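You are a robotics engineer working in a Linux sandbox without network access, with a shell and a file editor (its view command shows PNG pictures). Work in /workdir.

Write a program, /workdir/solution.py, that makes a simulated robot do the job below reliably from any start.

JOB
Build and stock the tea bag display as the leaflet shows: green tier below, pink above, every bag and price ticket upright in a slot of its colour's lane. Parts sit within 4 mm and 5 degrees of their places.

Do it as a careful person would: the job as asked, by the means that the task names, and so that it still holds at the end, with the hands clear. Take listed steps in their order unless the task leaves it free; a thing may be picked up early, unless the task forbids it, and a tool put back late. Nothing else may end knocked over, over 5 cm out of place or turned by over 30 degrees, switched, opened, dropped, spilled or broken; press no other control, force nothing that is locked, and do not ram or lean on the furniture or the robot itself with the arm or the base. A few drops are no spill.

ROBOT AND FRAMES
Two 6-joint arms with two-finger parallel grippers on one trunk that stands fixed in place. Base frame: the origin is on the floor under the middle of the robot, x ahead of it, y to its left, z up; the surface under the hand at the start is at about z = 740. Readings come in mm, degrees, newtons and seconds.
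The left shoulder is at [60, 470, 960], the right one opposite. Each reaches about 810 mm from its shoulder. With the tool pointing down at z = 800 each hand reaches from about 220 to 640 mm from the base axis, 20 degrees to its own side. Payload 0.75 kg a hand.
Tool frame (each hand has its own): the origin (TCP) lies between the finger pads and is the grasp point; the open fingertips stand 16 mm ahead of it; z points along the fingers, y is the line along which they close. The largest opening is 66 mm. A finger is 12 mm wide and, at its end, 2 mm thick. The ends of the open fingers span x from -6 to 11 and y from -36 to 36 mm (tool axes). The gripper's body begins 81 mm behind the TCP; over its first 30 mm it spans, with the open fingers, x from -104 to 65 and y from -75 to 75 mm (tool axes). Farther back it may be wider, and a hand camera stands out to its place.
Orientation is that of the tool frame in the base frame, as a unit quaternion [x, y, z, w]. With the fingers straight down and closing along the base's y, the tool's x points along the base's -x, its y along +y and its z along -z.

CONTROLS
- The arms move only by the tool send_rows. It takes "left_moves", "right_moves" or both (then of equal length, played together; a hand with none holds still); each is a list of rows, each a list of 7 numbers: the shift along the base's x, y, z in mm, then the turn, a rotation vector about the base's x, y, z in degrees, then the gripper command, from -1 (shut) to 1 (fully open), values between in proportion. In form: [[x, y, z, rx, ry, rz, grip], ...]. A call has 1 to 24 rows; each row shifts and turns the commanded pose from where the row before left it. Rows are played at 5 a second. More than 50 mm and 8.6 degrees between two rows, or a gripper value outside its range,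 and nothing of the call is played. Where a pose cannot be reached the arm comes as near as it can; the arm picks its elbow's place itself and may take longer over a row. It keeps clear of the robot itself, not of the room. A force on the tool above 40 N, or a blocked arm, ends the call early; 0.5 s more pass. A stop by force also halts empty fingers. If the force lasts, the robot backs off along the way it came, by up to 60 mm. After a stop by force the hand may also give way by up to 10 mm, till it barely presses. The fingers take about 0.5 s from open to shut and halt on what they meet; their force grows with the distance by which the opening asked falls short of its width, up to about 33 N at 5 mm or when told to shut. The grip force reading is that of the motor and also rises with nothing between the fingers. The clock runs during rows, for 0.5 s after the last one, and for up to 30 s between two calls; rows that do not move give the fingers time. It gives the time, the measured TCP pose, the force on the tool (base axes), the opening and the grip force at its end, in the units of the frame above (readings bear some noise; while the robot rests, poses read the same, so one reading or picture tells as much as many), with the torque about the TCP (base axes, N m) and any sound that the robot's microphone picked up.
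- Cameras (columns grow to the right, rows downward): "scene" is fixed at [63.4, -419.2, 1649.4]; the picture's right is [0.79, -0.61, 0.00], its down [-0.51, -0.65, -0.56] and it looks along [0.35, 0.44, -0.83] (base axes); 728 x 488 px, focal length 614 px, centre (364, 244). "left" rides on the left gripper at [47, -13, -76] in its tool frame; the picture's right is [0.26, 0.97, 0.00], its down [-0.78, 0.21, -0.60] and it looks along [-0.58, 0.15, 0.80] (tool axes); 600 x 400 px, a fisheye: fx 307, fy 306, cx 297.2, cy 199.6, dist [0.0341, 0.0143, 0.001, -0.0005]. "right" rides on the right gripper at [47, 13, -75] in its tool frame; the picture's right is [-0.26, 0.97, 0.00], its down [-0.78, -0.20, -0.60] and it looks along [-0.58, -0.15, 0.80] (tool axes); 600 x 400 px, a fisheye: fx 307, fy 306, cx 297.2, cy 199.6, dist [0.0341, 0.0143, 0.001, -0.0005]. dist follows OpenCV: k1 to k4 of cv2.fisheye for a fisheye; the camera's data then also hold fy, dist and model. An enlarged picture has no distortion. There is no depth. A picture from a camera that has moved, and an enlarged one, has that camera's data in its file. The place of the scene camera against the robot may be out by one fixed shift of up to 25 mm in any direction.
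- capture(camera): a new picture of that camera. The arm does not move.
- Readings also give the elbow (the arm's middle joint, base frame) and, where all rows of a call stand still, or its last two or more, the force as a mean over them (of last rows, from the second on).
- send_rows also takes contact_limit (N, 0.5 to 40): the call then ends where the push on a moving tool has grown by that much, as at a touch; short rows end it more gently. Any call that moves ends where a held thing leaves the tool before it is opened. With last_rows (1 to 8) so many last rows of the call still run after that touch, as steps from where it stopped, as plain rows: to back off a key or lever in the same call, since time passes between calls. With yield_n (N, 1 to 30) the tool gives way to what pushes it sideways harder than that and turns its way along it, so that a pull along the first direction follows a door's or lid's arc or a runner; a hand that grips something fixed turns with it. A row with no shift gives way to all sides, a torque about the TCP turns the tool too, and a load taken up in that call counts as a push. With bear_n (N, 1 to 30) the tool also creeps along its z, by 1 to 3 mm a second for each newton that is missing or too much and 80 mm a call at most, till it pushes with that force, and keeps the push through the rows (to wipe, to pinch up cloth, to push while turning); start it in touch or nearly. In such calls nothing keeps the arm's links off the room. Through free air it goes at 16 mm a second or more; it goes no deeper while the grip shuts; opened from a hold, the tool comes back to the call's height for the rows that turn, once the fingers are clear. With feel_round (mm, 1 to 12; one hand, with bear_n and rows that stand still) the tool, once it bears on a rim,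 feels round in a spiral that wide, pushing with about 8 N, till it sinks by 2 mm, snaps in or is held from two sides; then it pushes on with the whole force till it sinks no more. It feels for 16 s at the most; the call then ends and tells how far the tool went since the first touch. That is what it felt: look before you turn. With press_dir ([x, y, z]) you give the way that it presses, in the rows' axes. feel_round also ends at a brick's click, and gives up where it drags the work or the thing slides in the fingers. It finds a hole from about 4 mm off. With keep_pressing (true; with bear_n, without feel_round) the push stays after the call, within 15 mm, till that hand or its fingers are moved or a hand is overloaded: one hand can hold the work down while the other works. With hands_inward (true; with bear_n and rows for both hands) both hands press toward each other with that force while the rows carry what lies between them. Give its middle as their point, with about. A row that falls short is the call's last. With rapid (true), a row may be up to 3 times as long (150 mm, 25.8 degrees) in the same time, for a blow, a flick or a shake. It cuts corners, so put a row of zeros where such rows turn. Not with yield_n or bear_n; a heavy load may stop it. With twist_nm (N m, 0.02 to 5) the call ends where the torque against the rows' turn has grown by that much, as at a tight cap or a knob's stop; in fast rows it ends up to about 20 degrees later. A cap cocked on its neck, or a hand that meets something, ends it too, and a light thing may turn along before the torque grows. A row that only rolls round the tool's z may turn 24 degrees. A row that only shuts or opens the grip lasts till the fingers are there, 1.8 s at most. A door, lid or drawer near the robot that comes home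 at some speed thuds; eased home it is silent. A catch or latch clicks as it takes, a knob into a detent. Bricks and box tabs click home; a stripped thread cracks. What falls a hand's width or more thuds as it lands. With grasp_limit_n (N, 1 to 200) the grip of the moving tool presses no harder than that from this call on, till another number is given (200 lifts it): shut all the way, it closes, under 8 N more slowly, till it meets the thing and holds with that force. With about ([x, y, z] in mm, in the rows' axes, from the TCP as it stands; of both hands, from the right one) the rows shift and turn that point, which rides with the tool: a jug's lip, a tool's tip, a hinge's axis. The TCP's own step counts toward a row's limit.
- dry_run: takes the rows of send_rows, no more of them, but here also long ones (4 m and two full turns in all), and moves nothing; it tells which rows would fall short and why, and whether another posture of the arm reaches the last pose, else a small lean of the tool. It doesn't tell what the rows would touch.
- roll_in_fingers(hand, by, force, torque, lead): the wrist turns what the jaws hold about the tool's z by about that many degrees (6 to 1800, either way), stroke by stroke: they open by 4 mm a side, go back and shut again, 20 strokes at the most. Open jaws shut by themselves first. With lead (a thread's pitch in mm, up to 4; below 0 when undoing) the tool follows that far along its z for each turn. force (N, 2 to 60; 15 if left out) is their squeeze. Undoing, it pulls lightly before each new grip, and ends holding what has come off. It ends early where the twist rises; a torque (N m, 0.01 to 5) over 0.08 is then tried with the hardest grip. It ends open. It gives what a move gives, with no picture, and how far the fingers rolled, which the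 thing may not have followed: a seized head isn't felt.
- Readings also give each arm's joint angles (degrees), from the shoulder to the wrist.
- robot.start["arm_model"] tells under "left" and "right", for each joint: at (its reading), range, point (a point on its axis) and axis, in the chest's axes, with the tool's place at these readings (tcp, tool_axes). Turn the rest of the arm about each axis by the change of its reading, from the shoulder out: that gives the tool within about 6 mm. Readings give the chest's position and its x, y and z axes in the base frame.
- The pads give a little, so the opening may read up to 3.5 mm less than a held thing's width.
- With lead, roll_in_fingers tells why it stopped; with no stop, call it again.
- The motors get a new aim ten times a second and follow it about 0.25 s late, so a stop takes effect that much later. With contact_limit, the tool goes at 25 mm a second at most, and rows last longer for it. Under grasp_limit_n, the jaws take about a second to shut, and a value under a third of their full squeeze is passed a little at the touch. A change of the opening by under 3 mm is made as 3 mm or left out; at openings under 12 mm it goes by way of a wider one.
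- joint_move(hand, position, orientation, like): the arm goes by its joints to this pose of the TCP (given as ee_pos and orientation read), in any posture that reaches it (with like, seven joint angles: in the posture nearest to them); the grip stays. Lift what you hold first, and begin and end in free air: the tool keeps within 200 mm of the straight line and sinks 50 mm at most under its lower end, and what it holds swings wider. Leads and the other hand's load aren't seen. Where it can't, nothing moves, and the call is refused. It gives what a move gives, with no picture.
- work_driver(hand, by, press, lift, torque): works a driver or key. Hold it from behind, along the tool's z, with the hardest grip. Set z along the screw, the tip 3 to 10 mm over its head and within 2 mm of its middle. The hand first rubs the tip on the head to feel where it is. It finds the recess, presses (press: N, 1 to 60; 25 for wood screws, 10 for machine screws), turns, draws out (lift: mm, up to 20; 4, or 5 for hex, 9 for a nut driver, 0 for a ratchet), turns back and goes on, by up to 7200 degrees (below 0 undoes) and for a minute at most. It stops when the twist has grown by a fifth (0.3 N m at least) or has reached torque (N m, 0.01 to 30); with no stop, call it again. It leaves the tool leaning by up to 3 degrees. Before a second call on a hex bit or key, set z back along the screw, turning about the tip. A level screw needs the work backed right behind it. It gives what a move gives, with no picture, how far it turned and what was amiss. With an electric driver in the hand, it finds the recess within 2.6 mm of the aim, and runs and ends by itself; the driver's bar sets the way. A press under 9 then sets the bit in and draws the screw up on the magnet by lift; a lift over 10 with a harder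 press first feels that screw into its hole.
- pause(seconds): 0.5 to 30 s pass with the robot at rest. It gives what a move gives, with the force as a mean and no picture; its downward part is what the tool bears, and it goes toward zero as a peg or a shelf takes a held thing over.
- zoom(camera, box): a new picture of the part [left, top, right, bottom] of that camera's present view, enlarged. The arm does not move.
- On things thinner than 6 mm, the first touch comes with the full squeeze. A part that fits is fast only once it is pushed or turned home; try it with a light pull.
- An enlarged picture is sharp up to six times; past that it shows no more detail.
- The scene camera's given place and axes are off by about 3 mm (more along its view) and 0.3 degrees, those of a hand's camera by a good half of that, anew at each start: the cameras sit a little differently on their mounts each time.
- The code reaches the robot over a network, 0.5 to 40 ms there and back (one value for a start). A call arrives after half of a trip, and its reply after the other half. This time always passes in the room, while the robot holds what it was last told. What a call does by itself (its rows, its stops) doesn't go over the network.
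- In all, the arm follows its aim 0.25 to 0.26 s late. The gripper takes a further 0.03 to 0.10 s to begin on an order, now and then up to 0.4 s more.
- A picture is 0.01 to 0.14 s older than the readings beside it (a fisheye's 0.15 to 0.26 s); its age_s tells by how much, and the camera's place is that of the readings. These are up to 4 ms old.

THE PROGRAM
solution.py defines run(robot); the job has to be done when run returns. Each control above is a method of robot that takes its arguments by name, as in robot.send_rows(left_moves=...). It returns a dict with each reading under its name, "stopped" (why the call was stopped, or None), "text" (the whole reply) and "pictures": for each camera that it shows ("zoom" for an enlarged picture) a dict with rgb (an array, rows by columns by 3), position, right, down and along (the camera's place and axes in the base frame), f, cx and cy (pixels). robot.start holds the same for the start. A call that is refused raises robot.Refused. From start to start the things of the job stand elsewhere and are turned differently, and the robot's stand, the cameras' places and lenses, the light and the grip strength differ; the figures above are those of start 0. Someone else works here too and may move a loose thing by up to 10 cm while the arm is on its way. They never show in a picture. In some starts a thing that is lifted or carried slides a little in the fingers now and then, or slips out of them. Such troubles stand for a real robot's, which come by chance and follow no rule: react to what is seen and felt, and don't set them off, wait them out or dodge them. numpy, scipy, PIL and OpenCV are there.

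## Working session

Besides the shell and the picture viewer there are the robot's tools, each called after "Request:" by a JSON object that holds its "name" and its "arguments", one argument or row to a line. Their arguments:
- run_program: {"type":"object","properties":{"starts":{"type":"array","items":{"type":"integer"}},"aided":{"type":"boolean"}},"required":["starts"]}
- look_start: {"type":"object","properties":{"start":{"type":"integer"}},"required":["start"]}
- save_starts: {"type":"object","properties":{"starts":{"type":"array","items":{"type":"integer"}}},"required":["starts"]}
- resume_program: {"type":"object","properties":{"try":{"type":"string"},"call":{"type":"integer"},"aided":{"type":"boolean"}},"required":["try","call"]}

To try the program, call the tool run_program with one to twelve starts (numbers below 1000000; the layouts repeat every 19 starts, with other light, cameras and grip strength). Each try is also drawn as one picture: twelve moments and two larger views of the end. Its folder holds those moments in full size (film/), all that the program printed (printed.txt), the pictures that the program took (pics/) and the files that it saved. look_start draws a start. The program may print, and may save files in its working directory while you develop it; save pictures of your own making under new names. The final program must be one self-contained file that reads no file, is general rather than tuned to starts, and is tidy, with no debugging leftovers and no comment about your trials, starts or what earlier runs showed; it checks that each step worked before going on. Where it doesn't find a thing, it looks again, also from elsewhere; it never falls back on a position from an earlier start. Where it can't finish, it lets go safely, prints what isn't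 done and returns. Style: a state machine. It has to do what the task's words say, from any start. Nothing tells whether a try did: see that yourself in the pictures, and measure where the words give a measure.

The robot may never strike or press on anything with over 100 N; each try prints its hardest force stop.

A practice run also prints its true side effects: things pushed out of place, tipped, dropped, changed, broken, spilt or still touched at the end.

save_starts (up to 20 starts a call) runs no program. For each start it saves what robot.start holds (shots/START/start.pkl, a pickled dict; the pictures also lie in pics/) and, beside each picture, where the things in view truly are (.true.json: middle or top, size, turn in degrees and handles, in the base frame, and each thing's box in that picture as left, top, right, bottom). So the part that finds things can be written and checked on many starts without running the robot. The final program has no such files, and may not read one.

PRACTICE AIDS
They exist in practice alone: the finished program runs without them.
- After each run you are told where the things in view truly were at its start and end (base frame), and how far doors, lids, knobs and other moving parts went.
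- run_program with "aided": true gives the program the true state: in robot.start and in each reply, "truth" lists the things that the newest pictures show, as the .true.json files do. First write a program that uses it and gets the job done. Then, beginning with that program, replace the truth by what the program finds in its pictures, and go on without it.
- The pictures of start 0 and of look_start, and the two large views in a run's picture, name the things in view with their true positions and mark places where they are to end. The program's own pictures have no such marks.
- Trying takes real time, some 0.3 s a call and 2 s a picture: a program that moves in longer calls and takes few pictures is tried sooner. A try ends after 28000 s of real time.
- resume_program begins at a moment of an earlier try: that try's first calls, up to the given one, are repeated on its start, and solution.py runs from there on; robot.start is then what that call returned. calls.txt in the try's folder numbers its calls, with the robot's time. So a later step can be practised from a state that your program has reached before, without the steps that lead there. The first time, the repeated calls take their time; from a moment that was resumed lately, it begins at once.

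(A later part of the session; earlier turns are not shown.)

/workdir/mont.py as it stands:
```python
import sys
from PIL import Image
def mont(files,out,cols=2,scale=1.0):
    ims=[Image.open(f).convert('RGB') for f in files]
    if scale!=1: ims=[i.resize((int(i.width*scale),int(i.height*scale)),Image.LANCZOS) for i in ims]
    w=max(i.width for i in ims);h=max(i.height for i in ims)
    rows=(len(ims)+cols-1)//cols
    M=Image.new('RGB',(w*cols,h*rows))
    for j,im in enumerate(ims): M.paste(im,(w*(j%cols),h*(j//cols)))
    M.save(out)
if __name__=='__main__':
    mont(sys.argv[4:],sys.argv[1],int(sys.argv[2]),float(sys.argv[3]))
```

```bash
cd /workdir && python3 brief.py 027_start119 | tail -6 | cut -c1-520; python3 mont.py m.png 3 0.9 runs/027_start119/L1{20,21,22,23,25}.jpg runs/027_start119/$(cd runs/027_start119; ls L*.jpg | tail -1)
```

```text
l blue price ticket t22: V102 [16 26] seat [0.5 0. -0. -0. 0.2 0.2] GR.. 1.8 AL... IN [1. -2.8 7.1] [0.9 -3.4 6.1] V105 [20 32] seat [-0.5 0. 0. 0. -0.6 0.3] J:blueT [-0. -0. 0. 0. -0.2 2.4] [25 30] err 0.1 2.4 
l yellow price ticket t15: V106 [23 33] seat [-0.4 0. -0. 0. -0.1 -0.3] GR. 1.8 AL. IN [0.6 -2.1 6.5] [0.3 -3.4 10.] *unjam c542 AL. IN [0.3 -2.4 4.6] [1. -3.4 6.5] V110 [23 33] seat [-0.6 -0. -0. 0. -0.7 0.3] J:yellowT [-0. -0. -0. 0. -0.9 1.5] [27 33] err 0.4 1.8 
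l red price ticket t22: V111 [23 31] seat [-0.1 -0.1 -0. 0. -0. 0. ] GR. 1.8 AL...... IN [0.7 -2.5 5.3] [2. -4.1 11.3] *unjam c571 AL. IN [0.5 -1.4 4.] [1.1 -2.9 5.2] V115 [22 32] seat [-0.4 -0. 0. 0. -0.5 0.2] J:redT [-0. -0.1 -0. 0. -0.2 1.9] [26 32] err 0.1 1.9  *inspect c579 J:redT [ 0. -0. -0. -0. -0.3 1.8] [20 24] err 0.1 1.9  J:yellowT [-0. 0. 0. -0. -0.7 1.9] [22 23] err 0.3 2.0  J:yellowT [-0. -0.1 -0. 0. -0.9 2.3] [20 23] err 0.4 2.5  J:blueT [-0.1 -0. 0.1 0.2 -8.3 2.7] [22 27] err 3.3 8.7 REDO
l blue price ticket t22: GR....... 1.8 AL.. IN [-1.3 0.2 -1.3] [-0.3 0.4 1.] V121 [18 31] seat [-0.9 -0. -0. 0. -1.1 0.2] J:blueT [ 0. 7.7 7.1 13.6 -0.6 0.7] [31 37] err 6.9 13.6 REDO
r blue price ticket t22: V122 [29 38] seat [-0.2 -3.1 5.8 14.3 -0.4 1.1] GR...... 1.8 AL.. IN [1. -0.6 1.1] [1.7 -0.2 2.2] V125 [27 32] seat [0.1 0. 0. 0. 0.2 0.3] J:blueT [0. 0. 0. 0. 1. 1.] [30 30] err 0.4 1.4  *inspect c645 J:yellowT [-0.2 -0.3 0. 0. -0.4 2. ] [20 23] err 0.5 2.1  J:blueT [ 0.1 -0.2 0.1 0.1 0.4 1.3] [23 25] err 0.3 1.4  J:redT [-0. 0.1 0. -0.1 -0.2 1.5] [18 25] err 0.1 1.5  J:yellowT [-0.1 -0.5 0.1 -0. -0.4 2.1] [22 24] err 0.6 2.2  *finish c656
real 1165.467916727066 cpu 86.23880888
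```

View /workdir/m.png

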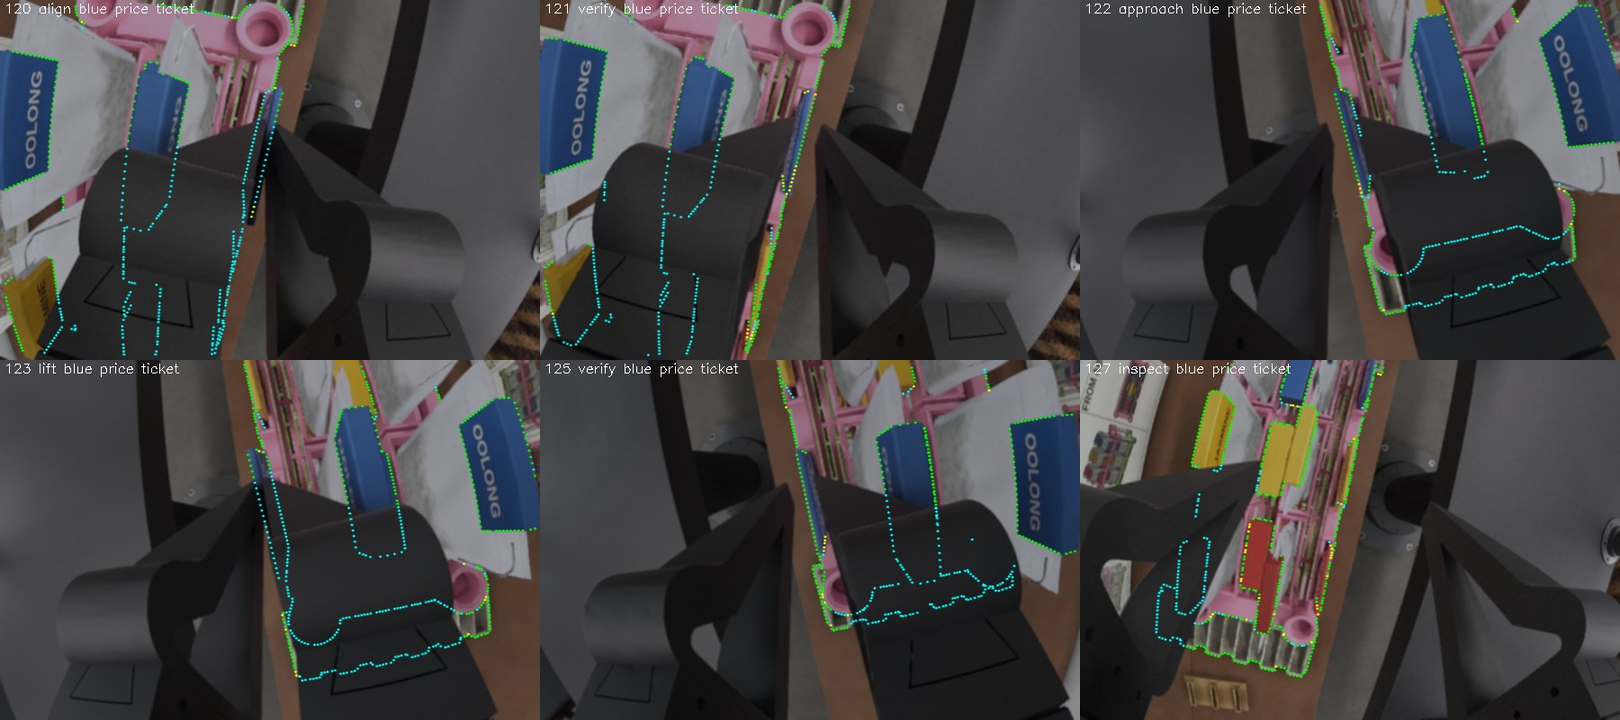

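```bash
cd /workdir && ls && wc -l src/*.py && cat build.sh && ls runs | tail -15
```

```text
__pycache__
a.txt
b.txt
brief.py
build.sh
dbg.py
dev.py
e1.py
e2.py
ed.py
ev.py
exp1.py
exp2.py
exp3.py
geo_poses.pkl
geo_poses2.pkl
geofit.py
m.png
m1.txt
m2.txt
mock.py
mont.py
o1.txt
o2.txt
old
pics
py
replay.py
resume.py
runs
shots
solution.py
src
start0
t1.py
t2.py
t_align.py
t_appr.py
t_appr2.py
t_cal.py
t_col.py
t_col2.py
t_dims.py
t_err.py
t_fr.py
t_fr2.py
t_fr3.py
t_geo.py
t_geo2.py
t_high.py
t_insp.py
t_insp2.py
t_jam.py
t_kin.py
t_lag.py
t_leaf.py
t_loc.py
t_moved.py
t_rect.py
t_reg.py
t_rot.py
t_route.py
t_shove.py
t_sl2.py
t_slide.py
t_slip.py
t_tally.py
t_tier.py
t_tmp.py
t_ver.py
   75 src/a_base.py
  465 src/b_vision.py
  251 src/c_parts.py
  251 src/d_arm.py
  162 src/e_plan.py
  229 src/f_sight.py
  506 src/g_job.py
 1939 total
#!/bin/bash
# build.sh [extra files]: concatenates src/*.py (+ extras) into solution.py
cd /workdir; cat src/*.py "$@" > solution.py; python3 -m py_compile solution.py && wc -l solution.py
024_start107
025_start107
026_start107
027_start112
027_start113
027_start114
027_start115
027_start116
027_start117
027_start118
027_start119
027_start120
027_start121
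027_start122
027_start123
```

```bash
cd /workdir && cat src/a_base.py src/b_vision.py
```

```text
"""Builds and stocks the two-tier tea bag display with a two-armed robot."""
import functools
import itertools
from dataclasses import dataclass, replace

import cv2
import numpy as np
from scipy.optimize import linear_sum_assignment
from scipy.spatial.transform import Rotation

UP = np.array([0.0, 0.0, 1.0])
HANDS = ("left", "right")


# ---------------------------------------------------------------- poses

def turn(axis, degrees):
    return Rotation.from_euler(axis, degrees, degrees=True).as_matrix()


def from_rotvec(degrees):
    return Rotation.from_rotvec(degrees, degrees=True).as_matrix()


def rotvec(rot):
    return Rotation.from_matrix(rot).as_rotvec(degrees=True)


def pose(place=(0, 0, 0), rot=None):
    out = np.eye(4)
    out[:3, 3] = place
    if rot is not None:
        out[:3, :3] = rot
    return out


def flat_pose(x, y, z, yaw):
    return pose((x, y, z), turn("z", yaw))


def inverse(a):
    return pose(-a[:3, :3].T @ a[:3, 3], a[:3, :3].T)


def apply(a, points):
    return np.asarray(points, float) @ a[:3, :3].T + a[:3, 3]


def shifted(a, by):
    return pose(a[:3, 3] + np.asarray(by, float), a[:3, :3])


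def gap(a, b):
    """Shift (mm) and turn (degrees) that lead from pose a to pose b, in base axes."""
    return np.r_[b[:3, 3] - a[:3, 3], rotvec(b[:3, :3] @ a[:3, :3].T)]


def moved(a, step):
    return pose(a[:3, 3] + step[:3], from_rotvec(step[3:]) @ a[:3, :3])


def yaw_of(a):
    return float(np.degrees(np.arctan2(a[1, 0] - a[0, 1], a[0, 0] + a[1, 1])))


def lean_of(a):
    return float(np.degrees(np.arccos(np.clip(a[2, 2], -1, 1))))


def norm(v):
    return float(np.linalg.norm(v))


def unit(v):
    return np.asarray(v, float) / norm(v)


# ---------------------------------------------------------------- pictures

# Each material covers a short stretch of the (r, g) chromaticity plane.
HUES = {
    "pink": ((0.385, 0.285), (0.505, 0.210)),
    "green": ((0.336, 0.385), (0.335, 0.460)),
    "red": ((0.540, 0.235), (0.700, 0.160)),
    "yellow": ((0.425, 0.405), (0.550, 0.390)),
    "blue": ((0.250, 0.315), (0.150, 0.300)),
    "brown": ((0.415, 0.324), (0.480, 0.316)),
    "white": ((0.325, 0.328), (0.360, 0.338)),
}
MATERIALS = list(HUES) + ["black", "hidden"]
BLACK, HIDDEN = MATERIALS.index("black"), MATERIALS.index("hidden")
WHITE, BROWN = MATERIALS.index("white"), MATERIALS.index("brown")


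def hue_table():
    grid = np.stack(np.meshgrid(*[np.arange(256) / 320] * 2, indexing="ij"), -1)
    far = []
    for a, b in HUES.values():
        a, along = np.array(a), np.subtract(b, a)
        t = np.clip((grid - a) @ along / (along @ along), 0, 1)
        far.append((((grid - a - t[..., None] * along) * (1, 1.5)) ** 2).sum(-1))
    far = np.stack(far, -1)
    weight = np.exp(-(far - far.min(-1, keepdims=True)) / (2 * 0.022 ** 2))
    return (weight / weight.sum(-1, keepdims=True)).astype(np.float32)


HUE_TABLE = hue_table()


def white_balance(rgb):
    """Channel gains that make the room's grey surfaces neutral."""
    x = cv2.blur(rgb.astype(np.float32), (5, 5))[::3, ::3].reshape(-1, 3)
    x = x[(x.min(1) > 40) & (x.max(1) < 240)]
    cast, centre = np.log(x[:, [0, 2]] / x[:, [1]]), np.zeros(2)
    for reach in (0.25, 0.15, 0.1, 0.06, 0.06):
        near = cast[np.linalg.norm(cast - centre, axis=1) < reach]
        if len(near):
            centre = np.median(near, 0)
    return np.exp([-centre[0], 0, -centre[1]]).astype(np.float32)


def camera_pose(picture):
    axes = np.column_stack([picture[k] for k in ("right", "down", "along")])
    return pose(picture["position"], Rotation.from_matrix(axes).as_matrix())


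class View:
    """One picture, taken by a camera that rides on the body `mount` at `local`."""

    def __init__(self, picture, gains, mount, local):
        self.mount, self.local = mount, local
        self.focal = np.array([picture["f"], picture.get("fy", picture["f"])])
        self.centre = np.array([picture["cx"], picture["cy"]]) - 0.5
        self.dist = picture["dist"] if picture.get("model") == "fisheye" else None
        self.image = cv2.GaussianBlur(picture["rgb"].astype(np.float32) * gains, (0, 0), 0.7)
        self.size = np.array(self.image.shape[1::-1])
        total = self.image.sum(2) + 1e-3
        index = np.clip(self.image[..., :2] / total[..., None] * 320 + 0.5, 0, 255).astype(int)
        share = HUE_TABLE[index[..., 0], index[..., 1]]
        browns = total[share[..., BROWN] > 0.6]
        self.light = float(np.median(browns)) if len(browns) > 500 else float(np.mean(total)) * 0.7
        bright = np.clip((total / self.light - 0.85) / 0.35, 0, 1)
        lit = np.clip((total / self.light - 0.15) / 0.15, 0, 1)
        share *= lit[..., None]
        black = share[..., WHITE] * (1 - bright) + 1 - lit
        share[..., WHITE] *= bright
        self.share = np.dstack([share, black])

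    def pose(self):
        return self.mount.world() @ self.local

    def pixels(self, points):
        """Pixels of points given in the camera's frame."""
        if self.dist is None:
            flat = points[..., :2] / np.maximum(points[..., 2:], 1e-3)
        else:
            side = np.linalg.norm(points[..., :2], axis=-1, keepdims=True) + 1e-9
            angle = np.arctan2(side, points[..., 2:])
            flat = points[..., :2] / side * self._bend(angle)
        return flat * self.focal + self.centre

    def _bend(self, angle):
        return angle * np.polyval([*self.dist[::-1], 1], angle ** 2)

    def project(self, points):
        return self.pixels(apply(inverse(self.pose()), points))

    def rays(self, pixels):
        """Unit directions, in base axes, through pixels."""
        flat = (np.asarray(pixels, float) - self.centre) / self.focal
        side = np.linalg.norm(flat, axis=-1, keepdims=True) + 1e-9
        angle = np.arctan(side)
        if self.dist is not None:
            for _ in range(6):
                angle = angle * side / self._bend(angle)
        return np.concatenate([flat / side * np.sin(angle), np.cos(angle)], -1) @ self.pose()[:3, :3].T

    def on_level(self, pixels, height):
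        rays, eye = self.rays(pixels), self.pose()[:3, 3]
        return eye + rays * ((height - eye[2]) / np.minimum(rays[..., 2:], -1e-3))

    def holds(self, pixels, margin=2):
        return ((pixels > margin) & (pixels < self.size - 1 - margin)).all(-1)

    def may_show(self, body):
        to_body = apply(body.world(), body.shape.middle) - self.pose()[:3, 3]
        middle, corner = self.rays([self.size / 2, (0, 0)])
        half_view = np.arccos(middle @ corner) + np.arcsin(min(body.shape.radius / norm(to_body), 1))
        return np.arccos(middle @ unit(to_body)) < half_view

    def share_at(self, pixels, material):
        """How much each pixel looks like its material (nothing outside the picture)."""
        at = np.clip(np.rint(pixels), 0, self.size - 1).astype(int)
        return self.share[at[..., 1], at[..., 0], material] * self.holds(pixels, 0)


# ---------------------------------------------------------------- solids

class Shape:
    """A rigid shape of boxes and of cylinders along its z, each of one material.

    A primitive whose `sharp` is False hides what is behind it but offers no edges.
    """

    def __init__(self, spacing=2.0):
        self.spacing = spacing
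        self.boxes, self.cylinders, self._rims = [], [], []

    def box(self, xs, ys, zs, material, sharp=True):
        low, high = np.sort(np.array([xs, ys, zs], float), axis=1).T
        material = MATERIALS.index(material)
        self.boxes.append((*low, *high, material))
        for axis in range(3 if sharp else 0):
            a, b = np.eye(3)[[(axis + 1) % 3, (axis + 2) % 3]]
            along = np.eye(3)[axis]
            for first in (a, -a):
                for second in (b, -b):
                    edge = (low + high) / 2 + (first + second) * (high - low) / 2
                    points = edge + self._marks(high[axis] - low[axis])[:, None] * along
                    self._rim(points, first, second, material)
        return self

    def cylinder(self, x, y, radius, zs, material, sharp=True):
        material = MATERIALS.index(material)
        self.cylinders.append((x, y, radius, *zs, material, sharp))
        if sharp:
            angle = np.linspace(0, 2 * np.pi, int(2 * np.pi * radius / self.spacing), endpoint=False)
            out = np.column_stack([np.cos(angle), np.sin(angle), 0 * angle])
            for z, face in zip(zs, (-UP, UP)):
                self._rim(out * radius + (x, y, z), out, face, material)
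        return self

    def _marks(self, length):
        count = int(round((length - 2) / self.spacing))
        return (np.arange(count) - (count - 1) / 2) * self.spacing

    def _rim(self, points, first, second, material):
        faces = [np.broadcast_to(f, points.shape) for f in (first, second)]
        self._rims.append(np.column_stack([points, *faces, np.full(len(points), material)]))

    def done(self):
        self.boxes = np.array(self.boxes).reshape(-1, 7)
        self.cylinders = np.array(self.cylinders, float).reshape(-1, 7)
        self.rims = np.concatenate(self._rims + [np.zeros((0, 10))])
        c = self.cylinders
        self.lows = np.vstack([self.boxes[:, :3], np.column_stack([c[:, :2] - c[:, 2:3], c[:, 3]])])
        self.highs = np.vstack([self.boxes[:, 3:6], np.column_stack([c[:, :2] + c[:, 2:3], c[:, 4]])])
        self.low, self.high = self.lows.min(0), self.highs.max(0)
        self.middle, self.radius = (self.low + self.high) / 2, norm(self.high - self.low) / 2
        self.materials = np.r_[self.boxes[:, 6], c[:, 5]].astype(int)
        return self

    def outline(self, eye):
        """Points, tangents, outward directions and materials of the outlines seen from eye."""
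        points, first, second = self.rims[:, :3], self.rims[:, 3:6], self.rims[:, 6:9]
        keep = ((points - eye) * first).sum(1) * ((points - eye) * second).sum(1) < 0
        found = [np.column_stack([points, np.cross(first, second), first + second, self.rims[:, 9]])[keep]]
        for x, y, radius, z0, z1, material, sharp in self.cylinders:
            away = np.hypot(eye[0] - x, eye[1] - y)
            heights = self._marks(z1 - z0) + (z0 + z1) / 2
            for sign in (1, -1) if sharp and away > radius else ():
                angle = np.arctan2(eye[1] - y, eye[0] - x) + sign * np.arccos(radius / away)
                out = np.array([np.cos(angle), np.sin(angle), 0])
                line = np.tile([*(out * radius + (x, y, 0)), *UP, *out, material], (len(heights), 1))
                line[:, 2] = heights
                found.append(line)
        return np.concatenate(found)

    def cast(self, eye, rays):
        """Distance to, and material of, the first hit of each ray (in the shape's frame)."""
        safe = np.where(np.abs(rays) < 1e-9, 1e-9, rays)[:, None]
        a, b = (self.lows - eye) / safe, (self.highs - eye) / safe
        enter, leave = np.minimum(a, b).max(2), np.maximum(a, b).min(2)
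        if len(self.cylinders):
            n = len(self.boxes)
            off = eye[:2] - self.cylinders[:, :2]
            flat = (rays[:, :2] ** 2).sum(1)[:, None] + 1e-12
            half = rays[:, :2] @ off.T
            root = half ** 2 - flat * ((off ** 2).sum(1) - self.cylinders[:, 2] ** 2)
            width = np.sqrt(np.maximum(root, 0))
            enter[:, n:] = np.maximum(enter[:, n:], (-half - width) / flat)
            leave[:, n:] = np.where(root > 0, np.minimum(leave[:, n:], (-half + width) / flat), -1)
        enter = np.where((enter < leave) & (enter > 0), enter, np.inf)
        return enter.min(1), self.materials[enter.argmin(1)]


class Body:
    """Something with an uncertain pose: a part, a hand or a camera. It may ride on a parent."""

    unknowns = 6

    def __init__(self, name, shape, place, parent=None):
        self.name, self.shape, self.pose, self.parent = name, shape, place, parent
        self.columns, self.found = None, True

    def world(self):
        return self.pose if self.parent is None else self.parent.world() @ self.pose

    def place(self):
        return self.world()[:3, 3]

    def follows(self, other):
        return self is other or (self.parent is not None and self.parent.follows(other))

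    def state(self):
        return self.pose

    def set_state(self, state, step):
        self.pose = state @ pose(step[:3], from_rotvec(step[3:]))

    def own_twists(self):
        """The motion (speed of the base's origin, spin) that each unknown causes."""
        world = self.world()
        axes = np.radians(world[:3, :3].T)
        return np.block([[world[:3, :3].T, np.zeros((3, 3))], [np.cross(world[:3, 3], axes), axes]]).T

    def twists(self, width):
        out = np.zeros((6, width)) if self.parent is None else self.parent.twists(width)
        out[:, self.columns] = self.own_twists()
        return out


def cast(bodies, eye, rays):
    """Distance, material and index of the body that each ray meets first."""
    depth = np.full(len(rays), np.inf)
    material, owner = np.full(len(rays), BROWN), np.full(len(rays), -1)
    for index, body in enumerate(bodies):
        world = body.world()
        to_middle = apply(world, body.shape.middle) - eye
        near = np.flatnonzero(to_middle @ to_middle - (rays @ to_middle) ** 2 < body.shape.radius ** 2)
        if len(near):
            hit, met = body.shape.cast(apply(inverse(world), eye), rays[near] @ world[:3, :3])
            first = hit < depth[near]
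            depth[near[first]], material[near[first]], owner[near[first]] = hit[first], met[first], index
    return depth, material, owner


# ---------------------------------------------------------------- fitting shapes to pictures

class Edges:
    """The colour edges that one body should show in one view, and where they were found."""

    def __init__(self, view, body, bodies, spacing=4.0):
        self.view, self.body = view, body
        world, eye = body.world(), view.pose()[:3, 3]
        line = body.shape.outline(apply(inverse(world), eye))
        points = apply(world, line[:, :3])
        at = view.project(points)
        along = view.project(points + line[:, 3:6] @ world[:3, :3].T * 0.5) - at
        out = view.project(points + line[:, 6:9] @ world[:3, :3].T * 0.5) - at
        length = np.linalg.norm(along, axis=1) + 1e-9
        normal = along[:, ::-1] * (1, -1) / length[:, None]
        normal *= np.sign((normal * out).sum(1))[:, None]
        cover = np.cumsum(np.minimum(length * 2 * body.shape.spacing, spacing)) // spacing
        keep = np.flatnonzero(view.holds(at, 5) & (np.diff(cover, prepend=-1) > 0))
        sides = np.concatenate([at[keep] + normal[keep] * offset for offset in (-1.5, 2.5, 0.2)])
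        depth, met, _ = (x.reshape(3, -1) for x in cast(bodies, eye, view.rays(sides)))
        material, far = line[keep, 9].astype(int), np.linalg.norm(points[keep] - eye, axis=1)
        seen = (met[0] == material) & (met[1] != material) & (met[1] < BLACK) & (depth[2] > far - 4)
        keep = keep[seen]
        self.points, self.normal, self.material = line[keep, :3], normal[keep], material[seen]
        self.scale = view.focal[0] / float(np.median(far[seen])) if len(keep) else 1.0
        self.found = np.zeros((len(keep), 2))
        self.weight = np.zeros(len(keep))

    def predicted(self):
        return self.view.project(apply(self.body.world(), self.points))

    def contrast(self, at):
        """How clearly the material ends at the pixels `at`, going outward."""
        return (self.view.share_at(at - self.normal * 2, self.material)
                - self.view.share_at(at + self.normal * 2, self.material))

    def search(self, millimetres):
        self.reach = reach = int(np.clip(millimetres * self.scale, 3, 40))
        steps = np.arange(-reach, reach + 1)
        at = self.predicted() + steps[:, None, None] * self.normal
        score = self.contrast(at) * (1 - 0.5 * (steps[:, None] / reach) ** 2)
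        best = score.argmax(0)
        rough = at[best, np.arange(len(best))]
        fine = np.arange(-3.5, 3.6, 0.5)
        grid = (rough + fine[:, None, None] * self.normal).astype(np.float32)
        colours = cv2.remap(self.view.image, grid[..., 0], grid[..., 1], cv2.INTER_LINEAR,
                            borderMode=cv2.BORDER_REPLICATE)
        slope = np.maximum((np.diff(colours, axis=0) * (colours[-2] - colours[1])).sum(2), 0)
        slope = np.maximum(slope - 0.4 * slope.max(0), 0) + 1e-9
        self.found = rough + ((slope * (fine[1:, None] - 0.25)).sum(0) / slope.sum(0))[:, None] * self.normal
        clear = self.view.share_at(rough + self.normal * 3.5, BLACK) < 0.6
        self.weight = (self.contrast(rough) > 0.4) * clear * 1.0

    def misses(self):
        return ((self.predicted() - self.found) * self.normal).sum(1)

    def normal_equations(self, tightness):
        """Information about, and pull on, the body's motion against the camera."""
        points = apply(self.body.world(), self.points)
        at = self.view.project(points + np.vstack([np.zeros(3), np.eye(3) * 0.01])[:, None])
        misses = ((at[0] - self.found) * self.normal).sum(1)
        slope = ((at[1:] - at[0]) * self.normal).sum(2).T / 0.01
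        slope = np.hstack([slope, np.cross(points, slope)])
        weight = self.weight / (1 + (misses / (self.reach * tightness)) ** 2) ** 2 / (1.2 + (0.5 * self.scale) ** 2)
        return slope.T @ (slope * weight[:, None]), slope.T @ (weight * misses)

    def tally(self):
        """How many points agree with the picture, of those that nothing dark hides."""
        good = (np.abs(self.misses()) < max(1.5, 0.6 * self.scale)) & (self.weight > 0)
        at = self.predicted()
        dark = np.maximum(*(self.view.share_at(at + self.normal * side, BLACK) for side in (-2, 3.5))) > 0.6
        return np.array([good.sum(), (good | ~dark).sum()])


class Belief:
    """The poses of all bodies and their joint covariance (mm, degrees): an iterated Kalman filter."""

    def __init__(self):
        self.bodies, self.cov = [], np.zeros((0, 0))

    def add(self, body, spread):
        body.columns = np.arange(body.unknowns) + len(self.cov)
        self.cov = np.pad(self.cov, (0, body.unknowns))
        self.bodies.append(body)
        self.loosen(body, spread)
        return body

    def loosen(self, body, spread, pivot=None):
        """Adds doubt along and about the body's own axes; the turns are about the pivot."""
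        root = np.diag(np.asarray(spread, float))
        if pivot is not None:
            root[:3, 3:] = np.cross(pivot, np.radians(root[3:, 3:])).T
        self.cov[np.ix_(body.columns, body.columns)] += root @ root.T

    def fade(self, body, keep):
        self.cov[body.columns] *= keep
        self.cov[:, body.columns] *= keep

    def put(self, body, place, parent, spread, pivot=None):
        body.pose, body.parent = place, parent
        self.fade(body, 0.0)
        self.loosen(body, spread, pivot)

    def doubt(self, body, against, point):
        """Spread (mm, base axes) of a point that rides on one body, as seen from another."""
        twists = body.twists(len(self.cov)) - against.twists(len(self.cov))
        slope = twists[:3] + np.cross(twists[3:].T, point).T
        return np.sqrt(np.diag(slope @ self.cov @ slope.T))

    def solids(self):
        return [b for b in self.bodies if b.shape is not None and b.found]

    def snapshot(self):
        return [(b.state(), b.parent) for b in self.bodies], self.cov.copy()

    def restore(self, snapshot):
        states, cov = snapshot
        self.cov = cov.copy()
        for body, (state, parent) in zip(self.bodies, states):
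            body.parent = parent
            body.set_state(state, np.zeros(body.unknowns))

    def fit(self, views, targets, reaches=(4, 2, 1), first_guess=None):
        """Lays the targets onto their edges in the views; returns each target's tally."""
        origins, width = [b.state() for b in self.bodies], len(self.cov)
        state = np.zeros(width) if first_guess is None else first_guess
        for reach in reaches:
            self._set(origins, state)
            self.edges = [Edges(view, body, self.solids()) for view in views for body in targets
                          if view.may_show(body)]
            self.edges = [e for e in self.edges if len(e.points)]
            for edges in self.edges:
                edges.search(reach)
            for tightness in (0.6, 0.4, 0.3):
                information, pull = np.zeros((width, width)), np.zeros(width)
                for edges in self.edges:
                    twists = edges.body.twists(width) - edges.view.mount.twists(width)
                    square, slope = edges.normal_equations(tightness)
                    information += twists.T @ square @ twists
                    pull += twists.T @ slope
                used = np.flatnonzero(information.any(0))
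                information = information[np.ix_(used, used)]
                gain = self.cov[:, used] @ np.linalg.inv(np.eye(len(used)) + information @ self.cov[np.ix_(used, used)])
                state = gain @ (information @ state[used] - pull[used])
                self._set(origins, state)
        self.cov = self.cov - gain @ information @ self.cov[used]
        self.cov = (self.cov + self.cov.T) / 2
        return {b: sum((e.tally() for e in self.edges if e.body is b), np.zeros(2, int)) for b in targets}

    def _set(self, origins, state):
        for body, origin in zip(self.bodies, origins):
            body.set_state(origin, state[body.columns])

    def swing(self, view, targets, degrees):
        """A first guess for `fit`: the turn of the view's mount that lays the most edges in place."""
        edges = [e for e in (Edges(view, body, self.solids(), 9.0) for body in targets) if len(e.points)]
        camera, step = view.pose(), np.degrees(3 / view.focal[0])
        swings = np.arange(-int(degrees / step), int(degrees / step) + 1) * step
        pans = np.stack(np.meshgrid(swings, swings), -1).reshape(-1, 2)
        best, best_turn = 0.0, np.eye(3)
        for roll in np.arange(-int(degrees / 1.5), int(degrees / 1.5) + 1) * 1.5:
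            turns = from_rotvec(np.column_stack([pans, np.full(len(pans), roll)]))
            score = np.zeros(len(pans))
            for e in edges:
                score += e.contrast(view.pixels(apply(inverse(camera) @ e.body.world(), e.points) @ turns)).sum(1)
            if score.max() > best:
                best, best_turn = score.max(), turns[score.argmax()]
        change = view.local @ pose(rot=best_turn) @ inverse(view.local)
        guess = np.zeros(len(self.cov))
        guess[view.mount.columns] = np.r_[change[:3, 3], rotvec(change[:3, :3])]
        return guess


def candidates(views, marks, area, yaws, count=4, step=4.0):
    """Poses on the table where the views show the marks' materials, the best first.

    A mark is (x, y, z, materials, weight); area is (x from, x to, y from, y to).
    """
    border = int(max(np.hypot(m[0], m[1]) for m in marks) / step) + 2
    xs, ys = (np.arange(area[i] - border * step, area[i + 1] + border * step, step) for i in (0, 2))
    grid = np.stack(np.meshgrid(xs, ys, [TABLE_Z], indexing="ij"), -1)[:, :, 0]
    maps = {}
    for z, materials in {m[2:4] for m in marks}:
        shown, open_to_view = 0, 1e-3
        for view in views:
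            at = view.project(grid + UP * z)
            shown = shown + sum(view.share_at(at, MATERIALS.index(m)) for m in materials)
            open_to_view = open_to_view + view.holds(at, 0) - view.share_at(at, BLACK)
        maps[z, materials] = shown / np.maximum(open_to_view, 0.7)
    rows, columns = len(xs) - 2 * border, len(ys) - 2 * border
    scores = np.zeros((len(yaws), rows, columns), np.float32)
    for score, yaw in zip(scores, yaws):
        rot = turn("z", yaw)[:2, :2]
        for x, y, z, materials, weight in marks:
            i, j = np.rint(rot @ (x, y) / step).astype(int) + border
            score += weight * maps[z, materials][i:i + rows, j:j + columns]
    scores /= sum(max(m[4], 0) for m in marks)
    found = []
    for _ in range(count):
        k, i, j = np.unravel_index(scores.argmax(), scores.shape)
        found.append((float(scores[k, i, j]), flat_pose(xs[i + border], ys[j + border], TABLE_Z, yaws[k])))
        scores[:, max(i - 4, 0):i + 5, max(j - 4, 0):j + 5] = -1
    return found
```

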